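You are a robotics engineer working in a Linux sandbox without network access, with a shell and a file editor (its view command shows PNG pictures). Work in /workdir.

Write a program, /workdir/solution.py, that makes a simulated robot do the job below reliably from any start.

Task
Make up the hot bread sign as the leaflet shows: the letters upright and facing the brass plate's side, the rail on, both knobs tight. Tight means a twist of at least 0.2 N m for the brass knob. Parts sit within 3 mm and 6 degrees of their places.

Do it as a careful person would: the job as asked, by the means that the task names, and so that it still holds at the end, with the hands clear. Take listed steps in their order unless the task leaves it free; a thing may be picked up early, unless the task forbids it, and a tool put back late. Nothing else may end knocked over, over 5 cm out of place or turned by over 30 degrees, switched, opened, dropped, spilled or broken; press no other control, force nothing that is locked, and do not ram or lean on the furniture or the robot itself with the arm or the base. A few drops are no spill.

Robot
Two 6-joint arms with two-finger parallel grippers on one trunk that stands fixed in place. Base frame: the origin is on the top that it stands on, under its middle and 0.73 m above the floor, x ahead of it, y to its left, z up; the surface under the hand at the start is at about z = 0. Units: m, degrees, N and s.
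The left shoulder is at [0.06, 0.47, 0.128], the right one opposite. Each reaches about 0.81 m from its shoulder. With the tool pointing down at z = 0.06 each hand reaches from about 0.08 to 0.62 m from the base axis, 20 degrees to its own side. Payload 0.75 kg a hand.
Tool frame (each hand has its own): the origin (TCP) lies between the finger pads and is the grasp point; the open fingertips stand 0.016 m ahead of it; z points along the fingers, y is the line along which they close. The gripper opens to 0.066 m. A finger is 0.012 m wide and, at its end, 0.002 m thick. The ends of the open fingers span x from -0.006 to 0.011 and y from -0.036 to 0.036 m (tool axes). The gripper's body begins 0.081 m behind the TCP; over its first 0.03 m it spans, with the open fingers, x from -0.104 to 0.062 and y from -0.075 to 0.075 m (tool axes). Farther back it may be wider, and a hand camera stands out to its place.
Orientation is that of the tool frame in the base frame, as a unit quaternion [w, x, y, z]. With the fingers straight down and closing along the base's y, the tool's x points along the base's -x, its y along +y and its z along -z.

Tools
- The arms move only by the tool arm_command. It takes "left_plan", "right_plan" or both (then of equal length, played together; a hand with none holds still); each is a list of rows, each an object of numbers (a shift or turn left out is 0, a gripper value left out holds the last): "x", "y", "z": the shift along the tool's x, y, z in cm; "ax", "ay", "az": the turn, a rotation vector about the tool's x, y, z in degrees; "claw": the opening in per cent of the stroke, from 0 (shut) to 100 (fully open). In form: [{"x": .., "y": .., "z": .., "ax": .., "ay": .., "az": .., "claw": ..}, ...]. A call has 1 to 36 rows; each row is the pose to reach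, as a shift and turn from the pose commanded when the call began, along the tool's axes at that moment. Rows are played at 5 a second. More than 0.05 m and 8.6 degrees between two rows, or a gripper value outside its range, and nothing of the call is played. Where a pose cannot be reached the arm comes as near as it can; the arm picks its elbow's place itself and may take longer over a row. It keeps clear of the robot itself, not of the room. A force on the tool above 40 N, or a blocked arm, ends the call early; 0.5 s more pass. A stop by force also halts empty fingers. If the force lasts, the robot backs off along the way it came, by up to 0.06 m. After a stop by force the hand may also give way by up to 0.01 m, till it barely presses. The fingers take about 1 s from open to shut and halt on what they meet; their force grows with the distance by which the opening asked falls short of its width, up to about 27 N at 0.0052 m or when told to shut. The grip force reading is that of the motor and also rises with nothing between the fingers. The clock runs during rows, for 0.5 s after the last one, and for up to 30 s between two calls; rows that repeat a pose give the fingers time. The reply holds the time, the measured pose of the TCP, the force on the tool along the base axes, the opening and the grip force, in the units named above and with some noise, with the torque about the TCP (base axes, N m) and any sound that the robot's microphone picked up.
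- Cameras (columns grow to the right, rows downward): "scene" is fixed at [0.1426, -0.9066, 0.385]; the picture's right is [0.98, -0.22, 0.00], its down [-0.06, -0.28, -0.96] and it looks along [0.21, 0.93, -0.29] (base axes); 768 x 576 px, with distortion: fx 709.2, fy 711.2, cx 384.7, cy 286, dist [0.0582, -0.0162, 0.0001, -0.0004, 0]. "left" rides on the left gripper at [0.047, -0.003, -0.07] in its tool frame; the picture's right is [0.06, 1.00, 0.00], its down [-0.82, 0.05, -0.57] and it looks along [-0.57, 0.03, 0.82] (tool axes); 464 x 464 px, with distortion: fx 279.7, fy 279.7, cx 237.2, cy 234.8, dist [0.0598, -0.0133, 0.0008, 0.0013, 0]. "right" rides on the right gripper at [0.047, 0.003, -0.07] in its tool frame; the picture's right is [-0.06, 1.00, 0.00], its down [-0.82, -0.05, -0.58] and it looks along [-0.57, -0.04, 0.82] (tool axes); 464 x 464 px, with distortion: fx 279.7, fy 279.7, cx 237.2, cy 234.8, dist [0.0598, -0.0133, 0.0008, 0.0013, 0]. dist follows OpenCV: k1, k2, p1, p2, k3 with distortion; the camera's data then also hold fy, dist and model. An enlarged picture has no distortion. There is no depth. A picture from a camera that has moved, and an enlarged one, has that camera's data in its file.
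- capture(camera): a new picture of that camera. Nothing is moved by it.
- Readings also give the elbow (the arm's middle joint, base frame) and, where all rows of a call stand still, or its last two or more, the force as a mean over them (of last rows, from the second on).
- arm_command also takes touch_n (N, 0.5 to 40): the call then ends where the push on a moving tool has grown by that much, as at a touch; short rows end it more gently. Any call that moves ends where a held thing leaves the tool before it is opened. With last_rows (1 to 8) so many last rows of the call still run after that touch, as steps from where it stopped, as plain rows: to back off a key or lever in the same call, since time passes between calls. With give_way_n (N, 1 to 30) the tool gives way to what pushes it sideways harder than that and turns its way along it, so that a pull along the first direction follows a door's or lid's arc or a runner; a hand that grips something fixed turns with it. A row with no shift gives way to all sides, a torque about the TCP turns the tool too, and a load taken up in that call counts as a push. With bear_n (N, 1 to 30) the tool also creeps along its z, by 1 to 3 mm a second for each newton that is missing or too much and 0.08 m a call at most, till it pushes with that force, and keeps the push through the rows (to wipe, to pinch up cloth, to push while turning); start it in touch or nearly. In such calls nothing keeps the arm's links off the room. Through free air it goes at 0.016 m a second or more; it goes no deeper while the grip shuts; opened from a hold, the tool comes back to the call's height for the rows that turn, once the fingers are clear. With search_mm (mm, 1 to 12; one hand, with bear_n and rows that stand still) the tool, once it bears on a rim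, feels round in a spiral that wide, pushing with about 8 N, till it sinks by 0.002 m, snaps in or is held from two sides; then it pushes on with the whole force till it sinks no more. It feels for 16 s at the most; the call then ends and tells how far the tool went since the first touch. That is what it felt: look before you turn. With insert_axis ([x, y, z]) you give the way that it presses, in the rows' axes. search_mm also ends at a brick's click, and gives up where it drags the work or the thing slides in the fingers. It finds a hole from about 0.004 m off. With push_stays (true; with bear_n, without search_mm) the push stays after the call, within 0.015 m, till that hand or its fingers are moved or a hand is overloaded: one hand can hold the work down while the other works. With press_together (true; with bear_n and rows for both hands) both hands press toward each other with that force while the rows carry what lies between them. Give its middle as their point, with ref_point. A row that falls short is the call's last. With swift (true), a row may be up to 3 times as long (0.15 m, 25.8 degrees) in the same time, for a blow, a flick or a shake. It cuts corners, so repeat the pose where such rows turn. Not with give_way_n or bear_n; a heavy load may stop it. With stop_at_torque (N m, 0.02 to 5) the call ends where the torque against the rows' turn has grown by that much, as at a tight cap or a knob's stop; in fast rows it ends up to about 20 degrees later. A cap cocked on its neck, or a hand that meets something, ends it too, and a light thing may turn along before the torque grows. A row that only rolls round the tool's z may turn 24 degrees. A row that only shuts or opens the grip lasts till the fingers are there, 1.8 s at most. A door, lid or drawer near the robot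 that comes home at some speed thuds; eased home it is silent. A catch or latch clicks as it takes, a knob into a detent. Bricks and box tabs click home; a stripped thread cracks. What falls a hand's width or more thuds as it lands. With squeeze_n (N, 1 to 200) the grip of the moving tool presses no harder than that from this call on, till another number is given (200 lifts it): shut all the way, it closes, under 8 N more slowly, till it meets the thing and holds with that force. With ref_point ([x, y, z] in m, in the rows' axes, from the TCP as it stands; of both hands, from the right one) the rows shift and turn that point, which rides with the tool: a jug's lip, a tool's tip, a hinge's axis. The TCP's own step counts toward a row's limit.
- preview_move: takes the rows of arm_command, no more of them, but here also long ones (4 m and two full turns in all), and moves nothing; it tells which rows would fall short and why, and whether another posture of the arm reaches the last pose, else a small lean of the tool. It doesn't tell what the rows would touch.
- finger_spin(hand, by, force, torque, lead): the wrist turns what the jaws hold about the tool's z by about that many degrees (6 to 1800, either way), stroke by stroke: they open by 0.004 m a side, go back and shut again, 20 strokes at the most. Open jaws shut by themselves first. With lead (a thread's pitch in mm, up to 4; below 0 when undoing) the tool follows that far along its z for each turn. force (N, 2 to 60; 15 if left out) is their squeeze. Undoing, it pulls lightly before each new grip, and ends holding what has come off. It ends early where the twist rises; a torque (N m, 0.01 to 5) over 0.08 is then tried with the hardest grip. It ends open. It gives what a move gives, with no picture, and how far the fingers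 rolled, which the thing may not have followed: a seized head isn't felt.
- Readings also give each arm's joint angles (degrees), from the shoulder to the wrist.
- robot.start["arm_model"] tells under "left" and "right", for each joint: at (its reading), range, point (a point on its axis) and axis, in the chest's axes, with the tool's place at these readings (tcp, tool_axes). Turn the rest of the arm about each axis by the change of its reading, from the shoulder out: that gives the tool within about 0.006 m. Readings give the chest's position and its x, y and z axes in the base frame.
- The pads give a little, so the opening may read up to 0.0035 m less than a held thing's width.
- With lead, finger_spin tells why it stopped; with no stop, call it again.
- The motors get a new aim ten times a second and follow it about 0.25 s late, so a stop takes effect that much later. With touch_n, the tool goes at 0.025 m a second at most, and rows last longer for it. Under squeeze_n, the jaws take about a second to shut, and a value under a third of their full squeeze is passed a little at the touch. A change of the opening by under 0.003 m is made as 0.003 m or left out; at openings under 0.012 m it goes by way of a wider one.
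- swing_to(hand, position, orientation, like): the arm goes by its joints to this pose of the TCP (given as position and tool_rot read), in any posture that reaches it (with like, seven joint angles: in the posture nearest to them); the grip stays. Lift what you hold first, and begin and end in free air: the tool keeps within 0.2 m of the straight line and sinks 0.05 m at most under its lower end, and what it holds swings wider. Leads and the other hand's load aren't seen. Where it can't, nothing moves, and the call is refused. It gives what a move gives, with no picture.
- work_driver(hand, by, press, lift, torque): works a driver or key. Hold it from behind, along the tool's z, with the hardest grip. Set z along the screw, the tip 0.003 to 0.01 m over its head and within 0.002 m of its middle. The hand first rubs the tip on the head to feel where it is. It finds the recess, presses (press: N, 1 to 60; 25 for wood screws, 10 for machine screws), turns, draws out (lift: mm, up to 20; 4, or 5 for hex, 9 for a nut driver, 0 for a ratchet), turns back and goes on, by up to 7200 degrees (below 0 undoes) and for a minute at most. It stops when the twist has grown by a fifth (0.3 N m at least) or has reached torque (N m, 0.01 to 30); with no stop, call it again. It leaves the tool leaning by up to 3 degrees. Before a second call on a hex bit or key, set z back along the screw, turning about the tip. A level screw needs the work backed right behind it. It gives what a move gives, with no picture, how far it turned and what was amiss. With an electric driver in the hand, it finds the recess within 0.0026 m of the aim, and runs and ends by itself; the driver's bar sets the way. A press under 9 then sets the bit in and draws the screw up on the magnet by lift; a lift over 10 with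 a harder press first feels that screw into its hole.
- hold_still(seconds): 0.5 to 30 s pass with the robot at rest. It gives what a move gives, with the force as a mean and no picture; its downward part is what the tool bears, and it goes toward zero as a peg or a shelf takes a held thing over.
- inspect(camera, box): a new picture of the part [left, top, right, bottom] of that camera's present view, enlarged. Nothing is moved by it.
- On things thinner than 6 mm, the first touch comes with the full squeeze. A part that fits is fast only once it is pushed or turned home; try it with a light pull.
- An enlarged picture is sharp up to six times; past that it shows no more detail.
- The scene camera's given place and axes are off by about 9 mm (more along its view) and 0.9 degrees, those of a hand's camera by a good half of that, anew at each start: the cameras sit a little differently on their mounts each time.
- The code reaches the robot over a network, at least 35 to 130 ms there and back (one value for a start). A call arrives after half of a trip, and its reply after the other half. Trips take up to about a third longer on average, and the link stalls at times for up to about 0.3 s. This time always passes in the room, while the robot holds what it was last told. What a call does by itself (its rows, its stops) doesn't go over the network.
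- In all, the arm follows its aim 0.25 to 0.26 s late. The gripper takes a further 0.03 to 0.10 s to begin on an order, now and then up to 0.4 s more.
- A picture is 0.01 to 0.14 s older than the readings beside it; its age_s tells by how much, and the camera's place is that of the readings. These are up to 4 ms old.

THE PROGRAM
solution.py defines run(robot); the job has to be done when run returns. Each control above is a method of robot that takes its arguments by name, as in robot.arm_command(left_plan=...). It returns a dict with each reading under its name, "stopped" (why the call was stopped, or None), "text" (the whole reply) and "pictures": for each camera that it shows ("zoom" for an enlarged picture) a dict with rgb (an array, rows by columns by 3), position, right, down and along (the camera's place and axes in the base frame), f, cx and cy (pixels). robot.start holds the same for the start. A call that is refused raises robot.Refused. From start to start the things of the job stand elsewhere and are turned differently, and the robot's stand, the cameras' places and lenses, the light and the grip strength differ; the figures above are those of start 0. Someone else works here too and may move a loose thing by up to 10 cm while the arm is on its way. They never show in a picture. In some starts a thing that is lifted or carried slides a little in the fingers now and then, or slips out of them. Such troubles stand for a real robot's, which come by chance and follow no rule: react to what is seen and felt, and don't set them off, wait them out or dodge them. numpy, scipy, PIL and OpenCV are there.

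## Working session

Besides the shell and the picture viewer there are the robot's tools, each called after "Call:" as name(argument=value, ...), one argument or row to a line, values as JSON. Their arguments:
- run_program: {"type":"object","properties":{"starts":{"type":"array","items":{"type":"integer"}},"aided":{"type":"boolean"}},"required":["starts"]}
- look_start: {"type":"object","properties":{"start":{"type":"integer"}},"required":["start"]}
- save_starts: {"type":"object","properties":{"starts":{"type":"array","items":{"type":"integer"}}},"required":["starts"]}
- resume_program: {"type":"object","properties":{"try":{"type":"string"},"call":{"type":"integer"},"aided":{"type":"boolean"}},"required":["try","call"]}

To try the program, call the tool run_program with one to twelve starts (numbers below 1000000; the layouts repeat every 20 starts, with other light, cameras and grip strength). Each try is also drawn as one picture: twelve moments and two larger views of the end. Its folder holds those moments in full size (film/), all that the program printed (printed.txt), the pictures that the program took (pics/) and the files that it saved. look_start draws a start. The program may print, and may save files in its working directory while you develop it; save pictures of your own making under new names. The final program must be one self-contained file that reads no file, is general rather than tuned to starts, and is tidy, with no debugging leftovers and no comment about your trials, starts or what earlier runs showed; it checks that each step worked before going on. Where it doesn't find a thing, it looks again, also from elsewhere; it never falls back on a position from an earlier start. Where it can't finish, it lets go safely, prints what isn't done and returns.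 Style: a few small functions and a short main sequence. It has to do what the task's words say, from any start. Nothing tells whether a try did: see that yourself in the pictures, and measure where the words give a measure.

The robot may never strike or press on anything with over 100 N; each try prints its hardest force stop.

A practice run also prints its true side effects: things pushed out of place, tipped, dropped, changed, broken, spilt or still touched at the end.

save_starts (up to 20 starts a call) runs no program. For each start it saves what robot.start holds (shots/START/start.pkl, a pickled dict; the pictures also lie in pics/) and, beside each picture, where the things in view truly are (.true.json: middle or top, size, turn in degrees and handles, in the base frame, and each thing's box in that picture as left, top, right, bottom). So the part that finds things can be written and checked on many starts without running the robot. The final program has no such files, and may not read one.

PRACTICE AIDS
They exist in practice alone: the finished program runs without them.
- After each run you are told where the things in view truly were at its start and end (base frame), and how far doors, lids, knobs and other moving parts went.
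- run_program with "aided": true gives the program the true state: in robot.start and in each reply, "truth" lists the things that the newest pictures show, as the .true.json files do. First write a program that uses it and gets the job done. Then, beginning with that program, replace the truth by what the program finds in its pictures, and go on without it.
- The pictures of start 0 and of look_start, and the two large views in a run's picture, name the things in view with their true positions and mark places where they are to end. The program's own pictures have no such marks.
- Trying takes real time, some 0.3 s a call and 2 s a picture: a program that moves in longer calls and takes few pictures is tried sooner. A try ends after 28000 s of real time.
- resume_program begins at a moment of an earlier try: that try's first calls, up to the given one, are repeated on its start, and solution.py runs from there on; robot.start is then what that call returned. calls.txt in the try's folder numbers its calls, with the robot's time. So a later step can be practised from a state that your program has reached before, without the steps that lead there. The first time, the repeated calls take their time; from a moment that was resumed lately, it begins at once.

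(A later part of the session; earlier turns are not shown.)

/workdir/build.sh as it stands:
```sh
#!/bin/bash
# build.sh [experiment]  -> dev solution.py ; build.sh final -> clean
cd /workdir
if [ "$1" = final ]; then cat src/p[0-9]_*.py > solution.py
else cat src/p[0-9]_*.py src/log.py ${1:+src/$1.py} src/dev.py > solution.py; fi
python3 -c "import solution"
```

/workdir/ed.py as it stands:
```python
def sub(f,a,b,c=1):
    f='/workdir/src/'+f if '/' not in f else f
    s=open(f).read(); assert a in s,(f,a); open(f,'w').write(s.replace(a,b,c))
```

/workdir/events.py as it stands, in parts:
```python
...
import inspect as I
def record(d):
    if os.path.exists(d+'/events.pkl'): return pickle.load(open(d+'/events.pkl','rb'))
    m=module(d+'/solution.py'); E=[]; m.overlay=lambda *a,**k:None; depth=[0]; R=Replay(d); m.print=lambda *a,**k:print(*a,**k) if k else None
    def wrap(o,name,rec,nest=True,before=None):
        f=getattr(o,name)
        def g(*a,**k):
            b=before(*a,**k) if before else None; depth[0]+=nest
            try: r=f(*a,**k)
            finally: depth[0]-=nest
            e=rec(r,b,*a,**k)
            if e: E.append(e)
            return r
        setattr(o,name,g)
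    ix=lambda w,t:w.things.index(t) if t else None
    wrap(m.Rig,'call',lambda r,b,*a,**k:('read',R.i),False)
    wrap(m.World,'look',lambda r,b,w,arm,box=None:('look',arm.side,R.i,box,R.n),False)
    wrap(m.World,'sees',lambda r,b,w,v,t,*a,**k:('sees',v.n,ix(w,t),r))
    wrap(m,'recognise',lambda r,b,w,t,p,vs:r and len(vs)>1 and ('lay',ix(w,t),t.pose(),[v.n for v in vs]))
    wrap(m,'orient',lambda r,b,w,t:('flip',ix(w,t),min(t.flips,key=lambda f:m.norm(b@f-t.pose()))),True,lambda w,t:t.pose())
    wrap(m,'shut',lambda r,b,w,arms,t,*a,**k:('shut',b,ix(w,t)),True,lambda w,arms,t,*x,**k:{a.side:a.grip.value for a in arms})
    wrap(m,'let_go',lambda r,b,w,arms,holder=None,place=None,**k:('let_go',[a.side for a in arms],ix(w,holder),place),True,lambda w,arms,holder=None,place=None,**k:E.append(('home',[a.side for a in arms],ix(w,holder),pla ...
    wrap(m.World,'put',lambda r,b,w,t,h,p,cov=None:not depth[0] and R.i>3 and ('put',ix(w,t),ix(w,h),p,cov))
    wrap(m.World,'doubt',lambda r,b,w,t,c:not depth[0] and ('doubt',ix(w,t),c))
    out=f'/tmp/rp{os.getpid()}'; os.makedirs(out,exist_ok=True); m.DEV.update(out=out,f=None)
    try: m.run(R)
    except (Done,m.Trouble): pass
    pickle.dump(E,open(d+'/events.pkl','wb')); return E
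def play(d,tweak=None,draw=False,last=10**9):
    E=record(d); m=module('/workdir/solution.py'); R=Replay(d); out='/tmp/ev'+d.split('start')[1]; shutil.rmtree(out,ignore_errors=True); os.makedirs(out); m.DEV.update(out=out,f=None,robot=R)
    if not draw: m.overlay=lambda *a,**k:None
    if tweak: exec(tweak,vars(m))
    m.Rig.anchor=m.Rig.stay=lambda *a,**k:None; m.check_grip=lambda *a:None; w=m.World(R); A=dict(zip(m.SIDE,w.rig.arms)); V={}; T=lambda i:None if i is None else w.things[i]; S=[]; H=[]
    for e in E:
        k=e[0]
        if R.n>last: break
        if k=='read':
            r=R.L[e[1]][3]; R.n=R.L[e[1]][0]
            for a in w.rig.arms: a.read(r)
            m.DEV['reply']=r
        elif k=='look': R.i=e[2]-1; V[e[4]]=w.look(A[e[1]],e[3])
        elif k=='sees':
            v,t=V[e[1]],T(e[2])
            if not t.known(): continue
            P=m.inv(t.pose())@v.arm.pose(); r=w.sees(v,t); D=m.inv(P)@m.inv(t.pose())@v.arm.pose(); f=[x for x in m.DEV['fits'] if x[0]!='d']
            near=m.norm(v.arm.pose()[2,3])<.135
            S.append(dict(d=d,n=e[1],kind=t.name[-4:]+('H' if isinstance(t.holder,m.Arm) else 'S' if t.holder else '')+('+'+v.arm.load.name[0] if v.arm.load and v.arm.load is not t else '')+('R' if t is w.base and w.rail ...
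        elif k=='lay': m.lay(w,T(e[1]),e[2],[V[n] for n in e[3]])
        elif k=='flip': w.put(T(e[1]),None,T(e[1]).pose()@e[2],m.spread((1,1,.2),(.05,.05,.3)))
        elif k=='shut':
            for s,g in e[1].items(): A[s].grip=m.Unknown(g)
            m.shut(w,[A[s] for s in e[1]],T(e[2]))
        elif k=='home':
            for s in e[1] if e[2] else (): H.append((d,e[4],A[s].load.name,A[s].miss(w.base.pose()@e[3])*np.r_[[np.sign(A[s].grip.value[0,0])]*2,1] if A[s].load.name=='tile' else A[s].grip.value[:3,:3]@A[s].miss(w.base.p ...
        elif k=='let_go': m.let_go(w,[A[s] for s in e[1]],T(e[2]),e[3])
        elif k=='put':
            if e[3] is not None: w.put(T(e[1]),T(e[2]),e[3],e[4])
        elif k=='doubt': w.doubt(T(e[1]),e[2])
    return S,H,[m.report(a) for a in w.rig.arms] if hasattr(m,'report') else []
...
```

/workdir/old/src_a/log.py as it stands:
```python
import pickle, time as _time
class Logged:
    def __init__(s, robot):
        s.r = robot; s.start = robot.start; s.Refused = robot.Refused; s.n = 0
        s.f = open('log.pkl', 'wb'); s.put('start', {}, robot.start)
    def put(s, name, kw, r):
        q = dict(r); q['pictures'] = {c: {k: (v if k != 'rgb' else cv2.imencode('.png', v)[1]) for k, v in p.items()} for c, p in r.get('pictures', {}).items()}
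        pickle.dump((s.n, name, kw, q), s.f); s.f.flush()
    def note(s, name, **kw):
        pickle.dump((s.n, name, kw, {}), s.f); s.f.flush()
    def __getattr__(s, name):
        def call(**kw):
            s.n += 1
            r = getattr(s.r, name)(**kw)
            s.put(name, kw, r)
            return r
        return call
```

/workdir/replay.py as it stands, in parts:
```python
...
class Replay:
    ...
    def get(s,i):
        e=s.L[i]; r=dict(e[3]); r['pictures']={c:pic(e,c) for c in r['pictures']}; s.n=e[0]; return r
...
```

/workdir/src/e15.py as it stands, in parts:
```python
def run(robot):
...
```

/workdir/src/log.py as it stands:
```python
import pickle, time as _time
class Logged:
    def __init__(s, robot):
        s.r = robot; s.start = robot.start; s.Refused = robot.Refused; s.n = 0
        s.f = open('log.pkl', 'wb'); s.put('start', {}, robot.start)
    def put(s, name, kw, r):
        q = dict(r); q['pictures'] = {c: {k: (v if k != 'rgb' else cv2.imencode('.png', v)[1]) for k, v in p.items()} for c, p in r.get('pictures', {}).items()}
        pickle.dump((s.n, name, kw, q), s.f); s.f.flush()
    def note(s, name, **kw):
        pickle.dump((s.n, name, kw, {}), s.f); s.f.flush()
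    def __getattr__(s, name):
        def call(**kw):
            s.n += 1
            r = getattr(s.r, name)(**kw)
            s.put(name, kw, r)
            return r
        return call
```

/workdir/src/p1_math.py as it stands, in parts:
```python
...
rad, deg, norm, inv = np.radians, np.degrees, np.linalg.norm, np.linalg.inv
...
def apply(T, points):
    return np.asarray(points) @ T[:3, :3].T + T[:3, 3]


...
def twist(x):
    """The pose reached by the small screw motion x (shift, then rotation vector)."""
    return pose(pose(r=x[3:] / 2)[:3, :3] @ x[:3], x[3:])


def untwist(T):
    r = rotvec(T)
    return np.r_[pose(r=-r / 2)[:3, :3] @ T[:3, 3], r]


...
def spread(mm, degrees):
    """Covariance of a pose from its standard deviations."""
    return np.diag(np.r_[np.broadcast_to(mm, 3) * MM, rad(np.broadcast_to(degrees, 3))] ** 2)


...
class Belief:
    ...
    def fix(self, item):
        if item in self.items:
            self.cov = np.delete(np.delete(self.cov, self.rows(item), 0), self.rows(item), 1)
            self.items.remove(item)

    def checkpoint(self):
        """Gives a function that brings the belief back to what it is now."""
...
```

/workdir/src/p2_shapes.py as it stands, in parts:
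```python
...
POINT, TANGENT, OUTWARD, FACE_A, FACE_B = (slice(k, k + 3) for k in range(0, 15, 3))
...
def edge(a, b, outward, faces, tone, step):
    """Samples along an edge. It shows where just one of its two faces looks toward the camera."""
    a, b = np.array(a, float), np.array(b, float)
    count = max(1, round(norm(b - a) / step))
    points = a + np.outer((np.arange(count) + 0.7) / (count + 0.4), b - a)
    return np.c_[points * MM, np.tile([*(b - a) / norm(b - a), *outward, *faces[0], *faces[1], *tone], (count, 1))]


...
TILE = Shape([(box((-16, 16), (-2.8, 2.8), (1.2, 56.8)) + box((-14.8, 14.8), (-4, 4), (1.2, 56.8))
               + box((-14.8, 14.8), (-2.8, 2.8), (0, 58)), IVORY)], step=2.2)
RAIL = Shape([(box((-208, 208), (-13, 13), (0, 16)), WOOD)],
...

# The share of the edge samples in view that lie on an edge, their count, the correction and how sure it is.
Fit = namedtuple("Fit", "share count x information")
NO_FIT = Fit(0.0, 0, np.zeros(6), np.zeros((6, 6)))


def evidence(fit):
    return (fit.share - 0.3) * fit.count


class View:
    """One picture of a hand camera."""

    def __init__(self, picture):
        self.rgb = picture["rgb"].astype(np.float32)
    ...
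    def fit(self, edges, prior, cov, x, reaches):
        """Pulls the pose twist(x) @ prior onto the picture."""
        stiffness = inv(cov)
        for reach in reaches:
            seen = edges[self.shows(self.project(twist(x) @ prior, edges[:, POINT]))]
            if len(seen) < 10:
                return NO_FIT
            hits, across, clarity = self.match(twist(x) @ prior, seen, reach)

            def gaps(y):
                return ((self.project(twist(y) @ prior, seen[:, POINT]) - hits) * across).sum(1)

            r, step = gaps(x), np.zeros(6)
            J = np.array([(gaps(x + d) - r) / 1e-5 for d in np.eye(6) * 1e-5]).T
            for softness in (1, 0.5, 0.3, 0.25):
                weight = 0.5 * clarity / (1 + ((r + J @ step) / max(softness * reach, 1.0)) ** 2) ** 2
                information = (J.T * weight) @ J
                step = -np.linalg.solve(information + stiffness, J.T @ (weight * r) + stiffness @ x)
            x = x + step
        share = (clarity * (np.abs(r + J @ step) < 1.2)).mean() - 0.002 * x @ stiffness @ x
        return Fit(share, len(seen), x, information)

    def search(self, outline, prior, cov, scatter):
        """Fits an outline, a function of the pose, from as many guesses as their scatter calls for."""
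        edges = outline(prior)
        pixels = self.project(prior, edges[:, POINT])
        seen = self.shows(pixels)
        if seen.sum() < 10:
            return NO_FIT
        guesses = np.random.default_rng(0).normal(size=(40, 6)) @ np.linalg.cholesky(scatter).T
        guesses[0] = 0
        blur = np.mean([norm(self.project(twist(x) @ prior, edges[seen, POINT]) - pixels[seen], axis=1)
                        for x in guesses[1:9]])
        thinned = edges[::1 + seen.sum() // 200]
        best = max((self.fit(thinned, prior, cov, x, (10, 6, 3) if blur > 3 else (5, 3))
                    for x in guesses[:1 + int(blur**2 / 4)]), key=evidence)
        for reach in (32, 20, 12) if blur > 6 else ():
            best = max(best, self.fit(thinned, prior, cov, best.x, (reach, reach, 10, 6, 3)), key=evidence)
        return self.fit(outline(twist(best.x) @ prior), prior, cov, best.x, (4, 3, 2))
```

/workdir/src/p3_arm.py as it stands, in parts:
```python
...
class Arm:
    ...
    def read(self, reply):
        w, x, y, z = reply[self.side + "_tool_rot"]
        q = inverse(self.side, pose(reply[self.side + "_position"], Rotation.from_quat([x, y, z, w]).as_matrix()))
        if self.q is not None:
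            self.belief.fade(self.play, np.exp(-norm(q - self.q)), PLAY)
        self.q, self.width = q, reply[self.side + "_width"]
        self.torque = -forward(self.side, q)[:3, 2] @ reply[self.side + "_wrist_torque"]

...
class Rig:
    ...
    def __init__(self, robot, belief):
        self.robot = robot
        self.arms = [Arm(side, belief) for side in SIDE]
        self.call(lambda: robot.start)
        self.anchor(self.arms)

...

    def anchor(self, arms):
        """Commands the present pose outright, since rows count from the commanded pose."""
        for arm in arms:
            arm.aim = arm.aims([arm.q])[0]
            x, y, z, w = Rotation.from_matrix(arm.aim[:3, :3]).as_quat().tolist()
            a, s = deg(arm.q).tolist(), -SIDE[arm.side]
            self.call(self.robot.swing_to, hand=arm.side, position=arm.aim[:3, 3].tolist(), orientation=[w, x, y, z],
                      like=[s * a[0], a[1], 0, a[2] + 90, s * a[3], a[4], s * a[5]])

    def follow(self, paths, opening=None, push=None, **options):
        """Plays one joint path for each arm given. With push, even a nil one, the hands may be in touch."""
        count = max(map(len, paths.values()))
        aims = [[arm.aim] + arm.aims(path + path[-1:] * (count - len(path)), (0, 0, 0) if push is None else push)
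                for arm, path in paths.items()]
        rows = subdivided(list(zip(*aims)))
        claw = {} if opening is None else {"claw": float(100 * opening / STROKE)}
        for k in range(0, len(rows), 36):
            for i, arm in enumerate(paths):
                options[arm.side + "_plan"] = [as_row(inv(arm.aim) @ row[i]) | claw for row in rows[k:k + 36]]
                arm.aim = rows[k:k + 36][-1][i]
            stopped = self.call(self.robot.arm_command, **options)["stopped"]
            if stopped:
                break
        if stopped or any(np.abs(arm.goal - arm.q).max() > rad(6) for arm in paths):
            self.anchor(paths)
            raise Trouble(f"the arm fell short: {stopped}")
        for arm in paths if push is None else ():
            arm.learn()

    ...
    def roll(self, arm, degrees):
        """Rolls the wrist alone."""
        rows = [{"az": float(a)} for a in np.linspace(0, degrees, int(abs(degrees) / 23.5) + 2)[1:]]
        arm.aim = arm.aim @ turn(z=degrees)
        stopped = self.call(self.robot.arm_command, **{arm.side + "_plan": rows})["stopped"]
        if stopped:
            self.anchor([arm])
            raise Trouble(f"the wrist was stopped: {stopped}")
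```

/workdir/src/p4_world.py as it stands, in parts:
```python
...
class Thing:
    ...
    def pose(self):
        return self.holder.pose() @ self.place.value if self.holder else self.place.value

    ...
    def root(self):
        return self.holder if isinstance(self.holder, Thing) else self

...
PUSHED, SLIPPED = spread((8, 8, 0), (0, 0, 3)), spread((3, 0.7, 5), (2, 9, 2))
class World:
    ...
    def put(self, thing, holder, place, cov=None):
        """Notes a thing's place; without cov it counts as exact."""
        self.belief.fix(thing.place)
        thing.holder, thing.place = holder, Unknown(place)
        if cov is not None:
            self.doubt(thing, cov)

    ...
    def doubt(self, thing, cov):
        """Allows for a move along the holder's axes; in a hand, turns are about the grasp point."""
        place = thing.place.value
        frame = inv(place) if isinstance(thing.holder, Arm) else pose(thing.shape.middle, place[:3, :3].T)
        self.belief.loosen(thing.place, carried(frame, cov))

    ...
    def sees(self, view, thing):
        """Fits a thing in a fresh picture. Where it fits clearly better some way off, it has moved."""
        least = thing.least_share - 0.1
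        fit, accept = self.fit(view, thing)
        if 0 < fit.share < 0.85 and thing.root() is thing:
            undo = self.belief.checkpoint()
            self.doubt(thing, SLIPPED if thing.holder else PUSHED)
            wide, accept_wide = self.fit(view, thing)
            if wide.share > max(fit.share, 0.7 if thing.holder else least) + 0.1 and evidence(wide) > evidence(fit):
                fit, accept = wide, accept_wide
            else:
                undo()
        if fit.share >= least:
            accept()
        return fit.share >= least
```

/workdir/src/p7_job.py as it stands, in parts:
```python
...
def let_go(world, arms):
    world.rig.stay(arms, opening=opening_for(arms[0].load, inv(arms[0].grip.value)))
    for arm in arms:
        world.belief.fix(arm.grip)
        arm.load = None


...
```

View /workdir/pics/m.png

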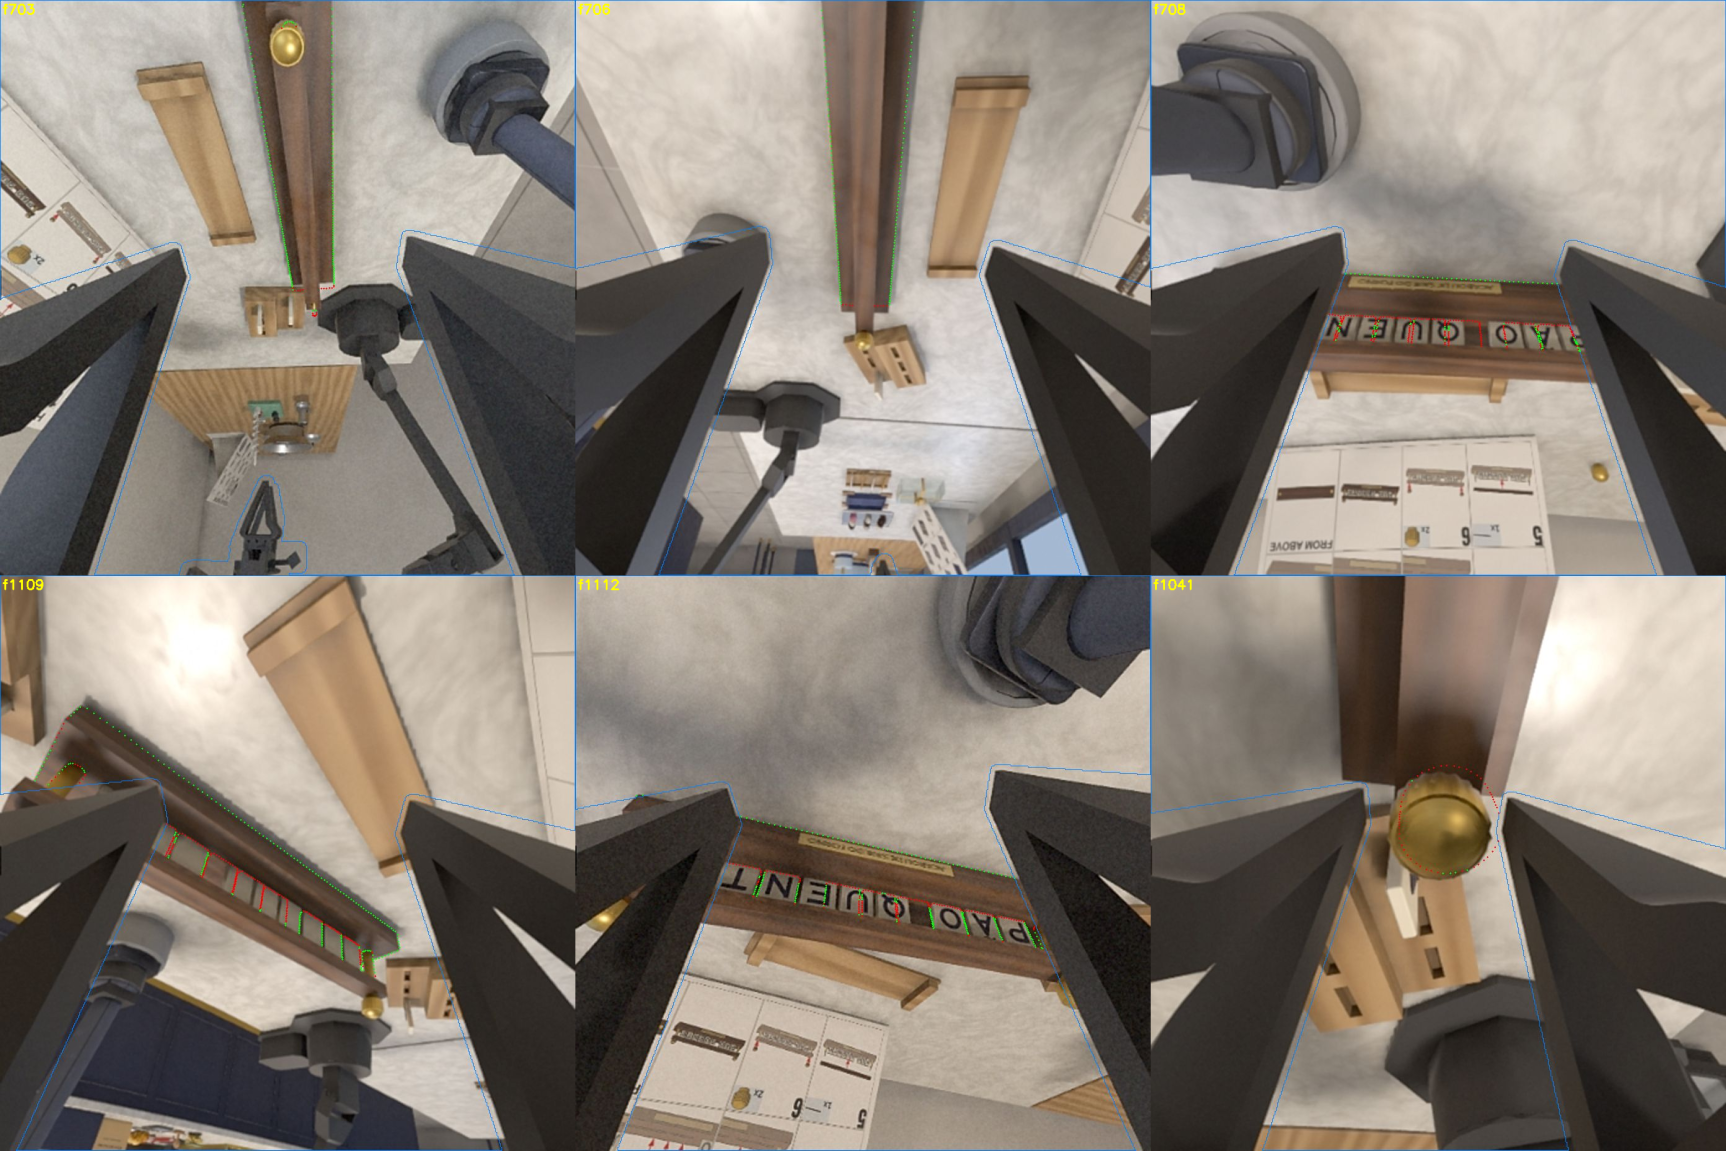

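```bash
cd /workdir && python3 - <<'E'
s=open('events.py').read()
a=s.index("    wrap(m,'let_go'"); b=s.index("    wrap(m.World,'put'")
s=s[:a]+"""    wrap(m,'let_go',lambda r,b,w,arms:('let_go',[a.side for a in arms],None,None))
    wrap(m,'insert',lambda r,b,w,arms,seat:('home',[a.side for a in arms],1,seat,R.n),False)
"""+s[b:]
s=s.replace("elif k=='let_go': m.let_go(w,[A[s] for s in e[1]],T(e[2]),e[3])","""elif k=='let_go':
            t=A[e[1][0]].load; m.let_go(w,[A[s] for s in e[1]])
            if e[3] is not None: w.put(t,T(e[2]),e[3],None if e[2] else m.spread((2,2,.2),(.1,.1,2)))
        elif k=='fix': w.belief.fix(T(e[1]).place)""")
s=s.replace("""            if e[3] is not None: w.put(T(e[1]),T(e[2]),e[3],e[4])""","""            w.put(T(e[1]),T(e[2]),e[3],e[4])""")
s=s.replace("    out=f'/tmp/rp","    wrap(m,'install',lambda r,b,w,t,*a:('fix',ix(w,t)),False)\n    out=f'/tmp/rp")
s=s.replace("elif k=='doubt': w.doubt(T(e[1]),e[2])","elif k=='doubt' and T(e[1]).place.value is not None: w.doubt(T(e[1]),e[2])")
s=s.replace("    if tweak: exec","    last=min(last,LAST.get(d[5:].replace('start',''),last))\n    if tweak: exec")
s=s.replace("def record(d):","LAST={'021_110':264,'021_113':448,'021_114':750,'021_115':519,'021_119':805,'021_121':455,'021_122':470,'021_127':662}\ndef record(d):")
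s=s.replace("    try: m.run(R)\n","    R.L=[x for x in R.L if x[0]<=LAST.get(d[5:].replace('start',''),9999)]\n    try: m.run(R)\n")
open('events.py','w').write(s)
E
cat replay.py; ./build.sh; export OMP_NUM_THREADS=1 OPENBLAS_NUM_THREADS=1; time python3 events.py 'runs/021_*'
```

```text
import sys,os,shutil,importlib.util
from util import *
class Done(BaseException): pass
class Replay:
    replay=True
    class Refused(Exception): pass
    def __init__(s,d,last=10**9):
        s.L=[e for e in load(d) if e[3]]; s.i=0; s.n=0; s.start=s.get(0); s.last=last
    def get(s,i):
        e=s.L[i]; r=dict(e[3]); r['pictures']={c:pic(e,c) for c in r['pictures']}; s.n=e[0]; return r
    def note(s,*a,**k): pass
    def __getattr__(s,name):
        def call(**kw):
            if s.i+1>=len(s.L) or s.n>=s.last: raise Done
            if name in('capture','inspect'):
                s.i+=1
                while s.L[s.i][1]!=name:
                    s.i+=1
                    if s.i>=len(s.L): raise Done
                if s.L[s.i][2]['camera']!=kw['camera']: print('diverged at',s.n); raise Done
            elif s.L[s.i+1][1]==name: s.i+=1
            else: return s.get(max(i for i in range(s.i+1) if 'left_width' in s.L[i][3]))
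            return s.get(s.i)
        return call
def module(path):
    sp=importlib.util.spec_from_file_location('sol',path); m=importlib.util.module_from_spec(sp); sp.loader.exec_module(m); return m
def go(m,d,last=10**9,out='/tmp/rp'):
    shutil.rmtree(out,ignore_errors=True); os.makedirs(out); m.DEV.update(out=out,f=None,k=0)
    try: m.run(Replay(d,last))
    except Done: pass
if __name__=='__main__':
    go(module('/workdir/solution.py'),sys.argv[1],int(sys.argv[2]) if len(sys.argv)>2 else 10**9)
base      n105 miss2 wide3 cnt461 sh 0.34 0.85 0.95 mm 1.5 6.9 57.3 117:22 115:20
base+kR   n22 miss0 wide0 cnt184 sh 0.9 0.91 0.95 mm 0.2 0.7 2.0 117:791 119:619
base+kR_  n15 miss0 wide0 cnt166 sh 0.59 0.65 0.95 mm 0.4 1.0 1.6 116:455 116:457
base+r    n38 miss6 wide2 cnt70 sh 0.0 0.26 1.0 mm 0.2 0.8 2.2 122:419 122:464
base+r_   n21 miss6 wide0 cnt139 sh 0.0 0.0 0.98 mm 0.2 0.5 0.8 114:504 122:425
base+t    n14 miss0 wide0 cnt362 sh 0.82 0.82 0.84 mm 0.3 0.8 1.0 114:287 114:288
base+t_   n442 miss43 wide19 cnt246 sh 0.0 0.66 0.86 mm 0.3 1.0 27.5 113:89 113:91
baseR     n3 miss0 wide0 cnt372 sh 0.65 0.65 0.65 mm 0.9 2.1 2.4 116:683 118:562
knob      n22 miss6 wide0 cnt62 sh 0.0 0.0 0.96 mm 0.7 2.4 6.2 116:686 116:688
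knobH     n11 miss0 wide0 cnt36 sh 0.62 0.66 0.79 mm 0.2 0.3 0.7 119:619 117:597
knobH_    n29 miss0 wide1 cnt36 sh 0.65 0.71 0.78 mm 0.3 1.2 1.8 116:713 119:622
knobS     n33 miss0 wide0 cnt62 sh 0.66 0.68 0.81 mm 0.4 0.6 1.1 118:818 118:601
knobS_    n88 miss0 wide0 cnt62 sh 0.61 0.65 0.75 mm 1.3 2.3 3.5 120:762 120:741
knob_     n16 miss2 wide0 cnt62 sh 0.0 0.36 0.84 mm 1.0 1.6 4.2 116:667 118:550
rack      n126 miss6 wide9 cnt298 sh 0.29 0.84 0.91 mm 0.9 2.5 12.6 115:169 115:315
rack_     n102 miss5 wide3 cnt208 sh 0.12 0.84 0.9 mm 0.6 1.0 2.4 115:317 115:264
rail      n34 miss1 wide3 cnt252 sh 0.56 0.71 0.82 mm 1.1 2.7 13.0 115:475 117:547
railH     n26 miss0 wide0 cnt121 sh 0.75 0.78 0.9 mm 0.5 1.3 2.2 115:484 122:462
railH_    n6 miss0 wide0 cnt110 sh 0.71 0.73 0.86 mm 0.1 1.1 2.0 122:470 122:425
railS_    n16 miss1 wide0 cnt200 sh 0.34 0.64 0.72 mm 0.7 1.3 2.7 115:503 114:542
rail_     n23 miss1 wide0 cnt194 sh 0.34 0.8 0.87 mm 0.8 1.4 4.1 115:478 117:550
tile      n57 miss12 wide8 cnt86 sh 0.0 0.5 0.73 mm 1.1 6.5 14.7 115:448 115:390
tileH     n54 miss1 wide4 cnt60 sh 0.36 0.88 0.94 mm 0.8 1.1 3.6 115:322 115:129
tileH_    n440 miss25 wide53 cnt59 sh 0.09 0.79 0.94 mm 0.2 1.0 11.9 115:135 115:84
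tileS_    n99 miss3 wide0 cnt58 sh 0.16 0.81 0.98 mm 0.6 1.1 6.1 115:194 115:312
tile_     n39 miss5 wide5 cnt86 sh 0.14 0.55 0.78 mm 0.8 3.7 9.1 115:392 113:101
home tile 99 [0.45 0.32 0.38] [5.27 2.9  1.11] [37.04 22.85  6.61]
home rail 16 [-0.61  0.74  0.18] [2.2  1.98 0.34] [7.7  7.31 0.58]
home knob 11 [-0.23  0.19  0.47] [0.38 0.51 0.39] [0.93 0.94 0.81]
real	5m4.683s
user	9m56.201s
sys	0m3.307s
```

```bash
cd /workdir && export OMP_NUM_THREADS=1 OPENBLAS_NUM_THREADS=1; python3 - <<'E'
from events import *
for d in('runs/021_start115','runs/021_start117'):
    play(d,draw=True,last=30)
E
for s in 115 117; do cut -c1-170 /tmp/ev$s/dev.txt; echo; awk '$1<=30' runs/021_start$s/dev.txt | cut -c1-170; echo; done; ls /tmp/ev115 /tmp/ev117
```

```text
10 l sees base 0.28/392 0.94/354 d[-8.8 -34.3 -6.3] [-0.8 -0.7 -0.1] -> [273.4 0.7 -0. ] [0. -0. -87.8]
13 l sees base 0.93/524 d[10.9 3.2 1.2] [0. -0.9 -0.4] -> [273.9 -0. -0. ] [-0. -0. -87.9]
15 l sees base 0.11/486 0.94/523 d[5.2 16.2 2.4] [0.3 -0.3 -0.2] -> [288.5 -3.4 -0. ] [0. -0. -88.1]
17 l sees base 0.87/300 d[6. 3. -0.3] [0.5 -0.6 -0. ] -> [288.5 -5.2 -0. ] [0. -0.1 -88.3]
20 r MISSES base 0.37/386 0.36/367 -> [288.5 -5.2 -0. ] [0. -0.1 -88.3]
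22 r sees base 0.30/553 0.67/578 d[-38.6 -38.1 6.1] [-4.7 1. -7.5] -> [283.9 12.5 -0. ] [0. -0.1 -94.1]
24 r sees base 0.63/297 0.63/297 d[0.4 -1.1 -0.8] [0.2 0.1 0.1] -> [283.3 11. -0. ] [0. -0.1 -94.6]

6 recognise base 1 True 0.90/511 0.96/510 [232. 8. 0.] [0. 0. 90.]
8 recognise base 2 True 0.90/511 0.90/512 0.96/510 0.96/511 [266.8 4.1 -0. ] [-0. -0. -93.6]
10 l sees base 1.00/355 d[1.4 0.6 -0.3] [-0.4 0.1 -0.1] -> [270. 3.7 -0. ] [-0. -0. -93.]
13 l sees base 0.97/529 d[-0.1 -0.4 -0.4] [0. 0. 0.1] -> [270. 3.8 -0. ] [-0. -0. -92.9]
15 l sees base 0.95/521 d[0.4 0.2 -0.8] [0.1 0. -0.1] -> [270. 3.7 -0. ] [-0. -0. -93.]
17 l sees base 0.92/301 d[0.5 0.1 -0.4] [-0.2 -0.1 -0.1] -> [270. 3.7 -0. ] [-0. -0. -93.]
20 r sees base 0.93/561 d[14.2 -28.4 -2.9] [-3. 0. -2.1] -> [269.8 3.3 -0. ] [-0. 0. -93.]
22 r sees base 0.92/521 d[0.9 1.7 4.5] [0.4 0.8 -0.2] -> [269.5 3. -0. ] [0. 0. -93.1]
24 r sees base 0.83/339 0.84/338 d[2.1 -0.6 -1.6] [-0.1 -0.1 0.1] -> [269.3 2.8 -0. ] [0. 0. -93.2]
27 recognise leaflet 1 True 0.51/98 0.78/424 [596. -100. 0.] [0. 0. 92.2]
30 recognise leaflet 2 True 0.51/98 0.34/50 0.78/424 0.81/326 [505.4 -60. 2.2] [-0.2 -0.2 -86.9]
30 recognise rail 1 True 0.71/249 0.70/238 0.77/223 [424. -28. 0.] [0. 0. 91.5]

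9 l sees base 0.99/330 d[1.4 -0.2 -0.3] [-0.4 -0.1 0. ] -> [207.7 36.7 -0. ] [-0. -0. -82.3]
12 l sees base 0.90/495 d[1. -2.5 -0.7] [0. -0. -0.] -> [207.2 35. -0. ] [-0. -0. -82.3]
15 l sees base 0.93/499 d[-0.2 -0.4 0.2] [-0.1 -0.1 0. ] -> [207.2 35.1 -0. ] [-0. -0. -82.3]
17 l sees base 0.96/483 d[0.3 -0.2 0.1] [0. -0. -0.1] -> [207.2 35. -0. ] [-0. -0. -82.3]
19 l sees base 0.86/319 d[0.4 -0.2 0. ] [-0.1 -0.1 -0. ] -> [207.2 35. -0. ] [-0. -0. -82.3]
22 r MISSES base 0.33/355 0.34/358 -> [207.2 35. -0. ] [-0. -0. -82.3]
24 r sees base 0.87/537 d[-22.6 -30.5 17.6] [-5.3 5.5 -3. ] -> [207. 34.6 -0. ] [-0. -0. -82.3]
26 r sees base 0.90/315 d[0.1 1.2 -1.2] [-0. 0.2 0.1] -> [207. 34.5 -0. ] [-0. -0. -82.4]

5 recognise base 1 True 0.89/554 0.94/554 [188. 24. 0.] [0. 0. 96.]
7 recognise base 2 True 0.89/554 0.90/484 0.94/554 0.97/484 [203.2 35.8 -0. ] [-0. -0. -83.2]
9 l sees base 0.99/330 d[1.9 0.1 -0.3] [-0.4 -0.1 0. ] -> [205.7 36. -0. ] [-0. -0. -82.5]
12 l sees base 0.90/495 d[1.1 -2.5 -0.6] [0. -0. -0.] -> [204.2 34. -0. ] [-0. -0. -82.7]
15 l sees base 0.93/499 d[-0.2 -0.4 0.3] [-0.1 -0.1 0. ] -> [204.2 34.1 -0. ] [-0. -0. -82.7]
17 l sees base 0.96/483 d[0.3 -0.2 0.1] [0. -0. -0.1] -> [204.2 34.1 -0. ] [-0. -0. -82.7]
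19 l sees base 0.86/319 d[0.4 -0.1 0. ] [-0.1 -0.1 -0. ] -> [204.2 34.1 -0. ] [-0. -0. -82.7]
22 r MISSES base 0.33/356 0.35/365 -> [204.2 34.1 -0. ] [-0. -0. -82.7]
24 r sees base 0.88/538 d[-23.1 -27.4 17.4] [-5. 5.6 -2.6] -> [204.1 33.6 -0. ] [-0. -0. -82.7]
26 r sees base 0.90/315 d[0. 0.9 -0.6] [-0.1 0.2 0.2] -> [204.1 33.6 -0. ] [-0. -0. -82.7]
29 recognise leaflet 1 True 0.61/83 0.73/333 [584. 28. 0.] [0. 0. 101.]

/tmp/ev115:
dev.txt
f006.jpg
f008.jpg
f010.jpg
f013.jpg
f015.jpg
f017.jpg
f020.jpg
f022.jpg
f024.jpg
f027.jpg
f030.jpg

/tmp/ev117:
dev.txt
f005.jpg
f007.jpg
f009.jpg
f012.jpg
f015.jpg
f017.jpg
f019.jpg
f022.jpg
f024.jpg
f026.jpg
```

```bash
cd /workdir && python3 - <<'E'
from ed import sub
# shapes
sub('p2_shapes.py',"count = max(1, round(norm(b - a) / step))","count = max(1, round(norm((b - a) / step)))")
sub('p2_shapes.py',"IVORY)], step=2.2)","IVORY)], step=(2.2, 0.8, 2.2))")
sub('p2_shapes.py','''# The share of the edge samples in view that lie on an edge, their count, the correction and how sure it is.
Fit = namedtuple("Fit", "share count x information")
NO_FIT = Fit(0.0, 0, np.zeros(6), np.zeros((6, 6)))
''','''# The share of the edge samples in view that lie on an edge, their count, how far the correction x has moved
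# them and how sure it is.
Fit = namedtuple("Fit", "share count moved x information")
NO_FIT = Fit(0.0, 0, 0.0, np.zeros(6), np.zeros((6, 6)))
''')
sub('p2_shapes.py','''    return (fit.share - 0.3) * fit.count
''','''    return (fit.share - 0.3) * fit.count


def merit(fit):
    """The farther a fit lies from what was expected, the better it has to be."""
    return fit.share - min(0.2, 20 * fit.moved)
''')
sub('p2_shapes.py','''        return Fit(share, len(seen), x, information)''','''        expected = apply(prior, seen[:, POINT])
        return Fit(share, len(seen), norm(apply(twist(x), expected) - expected, axis=1).mean(), x, information)''')
sub('p2_shapes.py',"size=(40, 6)","size=(120, 6)")
# rig
sub('p3_arm.py','''        self.anchor(self.arms)''','''        self.anchor()''')
sub('p3_arm.py','''    def anchor(self, arms):
        """Commands the present pose outright, since rows count from the commanded pose."""
        for arm in arms:''','''    def anchor(self):
        """Commands the present poses outright, since rows count from the commanded pose."""
        for arm in self.arms:''')
sub('p3_arm.py',"self.anchor(paths)","self.anchor()")
sub('p3_arm.py',"self.anchor([arm])","self.anchor()")
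sub('p4_world.py','''        least = thing.least_share - 0.1
        fit, accept = self.fit(view, thing)
        if 0 < fit.share < 0.85 and thing.root() is thing:
            undo = self.belief.checkpoint()
            self.doubt(thing, SLIPPED if thing.holder else PUSHED)
            wide, accept_wide = self.fit(view, thing)
            if wide.share > max(fit.share, 0.7 if thing.holder else least) + 0.1 and evidence(wide) > evidence(fit):
                fit, accept = wide, accept_wide
            else:
                undo()
        if fit.share >= least:
            accept()
        return fit.share >= least''','''        least = thing.least_share - 0.15
        fit, accept = self.fit(view, thing)
        if fit.count and fit.share < 0.85:
            undo = self.belief.checkpoint()
            self.doubt(thing.root(), SLIPPED if isinstance(thing.holder, Arm) else PUSHED)
            wide, accept_wide = self.fit(view, thing)
            if merit(wide) > max(merit(fit), least) + 0.08 and evidence(wide) > evidence(fit) + 5:
                fit, accept = wide, accept_wide
            else:
                undo()
        if merit(fit) >= least:
            accept()
        return merit(fit) >= least''')
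s=open('events.py').read()
s=s.replace("""    wrap(m,'recognise',lambda r,b,w,t,p,vs:r and len(vs)>1 and ('lay',ix(w,t),t.pose(),[v.n for v in vs]))""","""    laid=[]; wrap(m,'lay',lambda r,b,w,t,T,vs:laid.append(T))
    wrap(m,'recognise',lambda r,b,w,t,p,vs:r and len(vs)>1 and ('lay',ix(w,t),laid[-1],[v.n for v in vs]))""")
s=s.replace("x=m.untwist(D)))","x=m.untwist(D),place=t.place.value))")
open('events.py','w').write(s)
E
rm runs/021_*/events.pkl; ./build.sh; export OMP_NUM_THREADS=1 OPENBLAS_NUM_THREADS=1; time python3 events.py 'runs/021_*'
```

```text
base      n105 miss0 wide0 cnt463 sh 0.59 0.88 0.95 mm 1.4 6.3 20.5 122:444 122:440
base+kR   n22 miss0 wide0 cnt184 sh 0.9 0.91 0.95 mm 0.2 1.0 2.1 117:791 116:475
base+kR_  n15 miss0 wide0 cnt167 sh 0.62 0.65 0.95 mm 0.4 1.0 2.0 116:457 116:455
base+r    n38 miss2 wide0 cnt67 sh 0.0 0.77 1.0 mm 0.2 0.8 2.4 122:419 122:464
base+r_   n21 miss4 wide0 cnt136 sh 0.0 0.0 0.99 mm 0.2 0.5 0.7 114:504 122:425
base+t    n15 miss0 wide0 cnt378 sh 0.83 0.83 0.85 mm 0.4 0.9 1.1 114:287 114:288
base+t_   n441 miss27 wide1 cnt260 sh 0.0 0.74 0.87 mm 0.3 0.9 4.8 113:89 113:91
baseR     n3 miss0 wide0 cnt372 sh 0.65 0.65 0.65 mm 2.5 3.1 3.3 116:683 118:562
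knob      n22 miss6 wide0 cnt62 sh 0.0 0.0 0.96 mm 0.8 2.0 2.3 116:686 116:688
knobH     n11 miss0 wide0 cnt36 sh 0.59 0.71 0.79 mm 0.2 0.3 0.7 119:619 117:597
knobH_    n29 miss0 wide1 cnt36 sh 0.65 0.71 0.78 mm 0.2 1.0 1.8 116:713 118:590
knobS     n33 miss0 wide0 cnt62 sh 0.67 0.69 0.81 mm 0.4 0.6 1.1 118:818 118:596
knobS_    n88 miss0 wide1 cnt62 sh 0.61 0.65 0.77 mm 1.3 2.4 3.5 120:741 120:762
knob_     n16 miss2 wide0 cnt62 sh 0.0 0.36 0.85 mm 1.0 1.5 1.6 116:667 118:550
rack      n126 miss0 wide0 cnt316 sh 0.81 0.85 0.92 mm 1.0 2.0 7.3 110:64 118:368
rack_     n102 miss0 wide0 cnt228 sh 0.77 0.84 0.89 mm 0.6 1.0 2.2 115:342 115:429
rail      n34 miss0 wide0 cnt252 sh 0.67 0.76 0.82 mm 1.0 2.3 3.6 117:547 117:545
railH     n26 miss0 wide0 cnt122 sh 0.78 0.78 0.9 mm 0.6 1.1 2.3 117:559 122:462
railH_    n6 miss0 wide0 cnt110 sh 0.7 0.72 0.86 mm 0.1 1.0 1.9 122:470 122:425
railS_    n16 miss0 wide0 cnt202 sh 0.64 0.65 0.72 mm 0.8 1.1 1.5 119:599 114:542
rail_     n23 miss0 wide0 cnt194 sh 0.71 0.81 0.87 mm 0.8 1.2 2.7 117:550 115:477
tile      n57 miss9 wide3 cnt98 sh 0.38 0.53 0.73 mm 1.1 3.9 8.1 113:180 113:155
tileH     n55 miss0 wide1 cnt71 sh 0.83 0.87 0.95 mm 0.8 1.1 3.3 115:347 115:176
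tileH_    n439 miss5 wide44 cnt71 sh 0.29 0.79 0.95 mm 0.2 1.1 6.1 115:438 115:440
tileS_    n99 miss0 wide1 cnt64 sh 0.83 0.88 0.98 mm 0.6 1.1 2.1 110:193 120:228
tile_     n39 miss2 wide5 cnt98 sh 0.52 0.63 0.81 mm 0.8 1.7 7.6 113:101 113:208
home tile 99 [-0.09 -0.16  0.35] [0.52 0.45 0.99] [1.88 1.33 6.51]
home rail 16 [0.1  0.13 0.26] [0.49 0.36 0.29] [1.25 0.68 0.67]
home knob 11 [-0.24  0.2   0.48] [0.37 0.51 0.4 ] [0.87 0.95 0.78]
real	6m11.058s
user	11m58.772s
sys	0m2.800s
```

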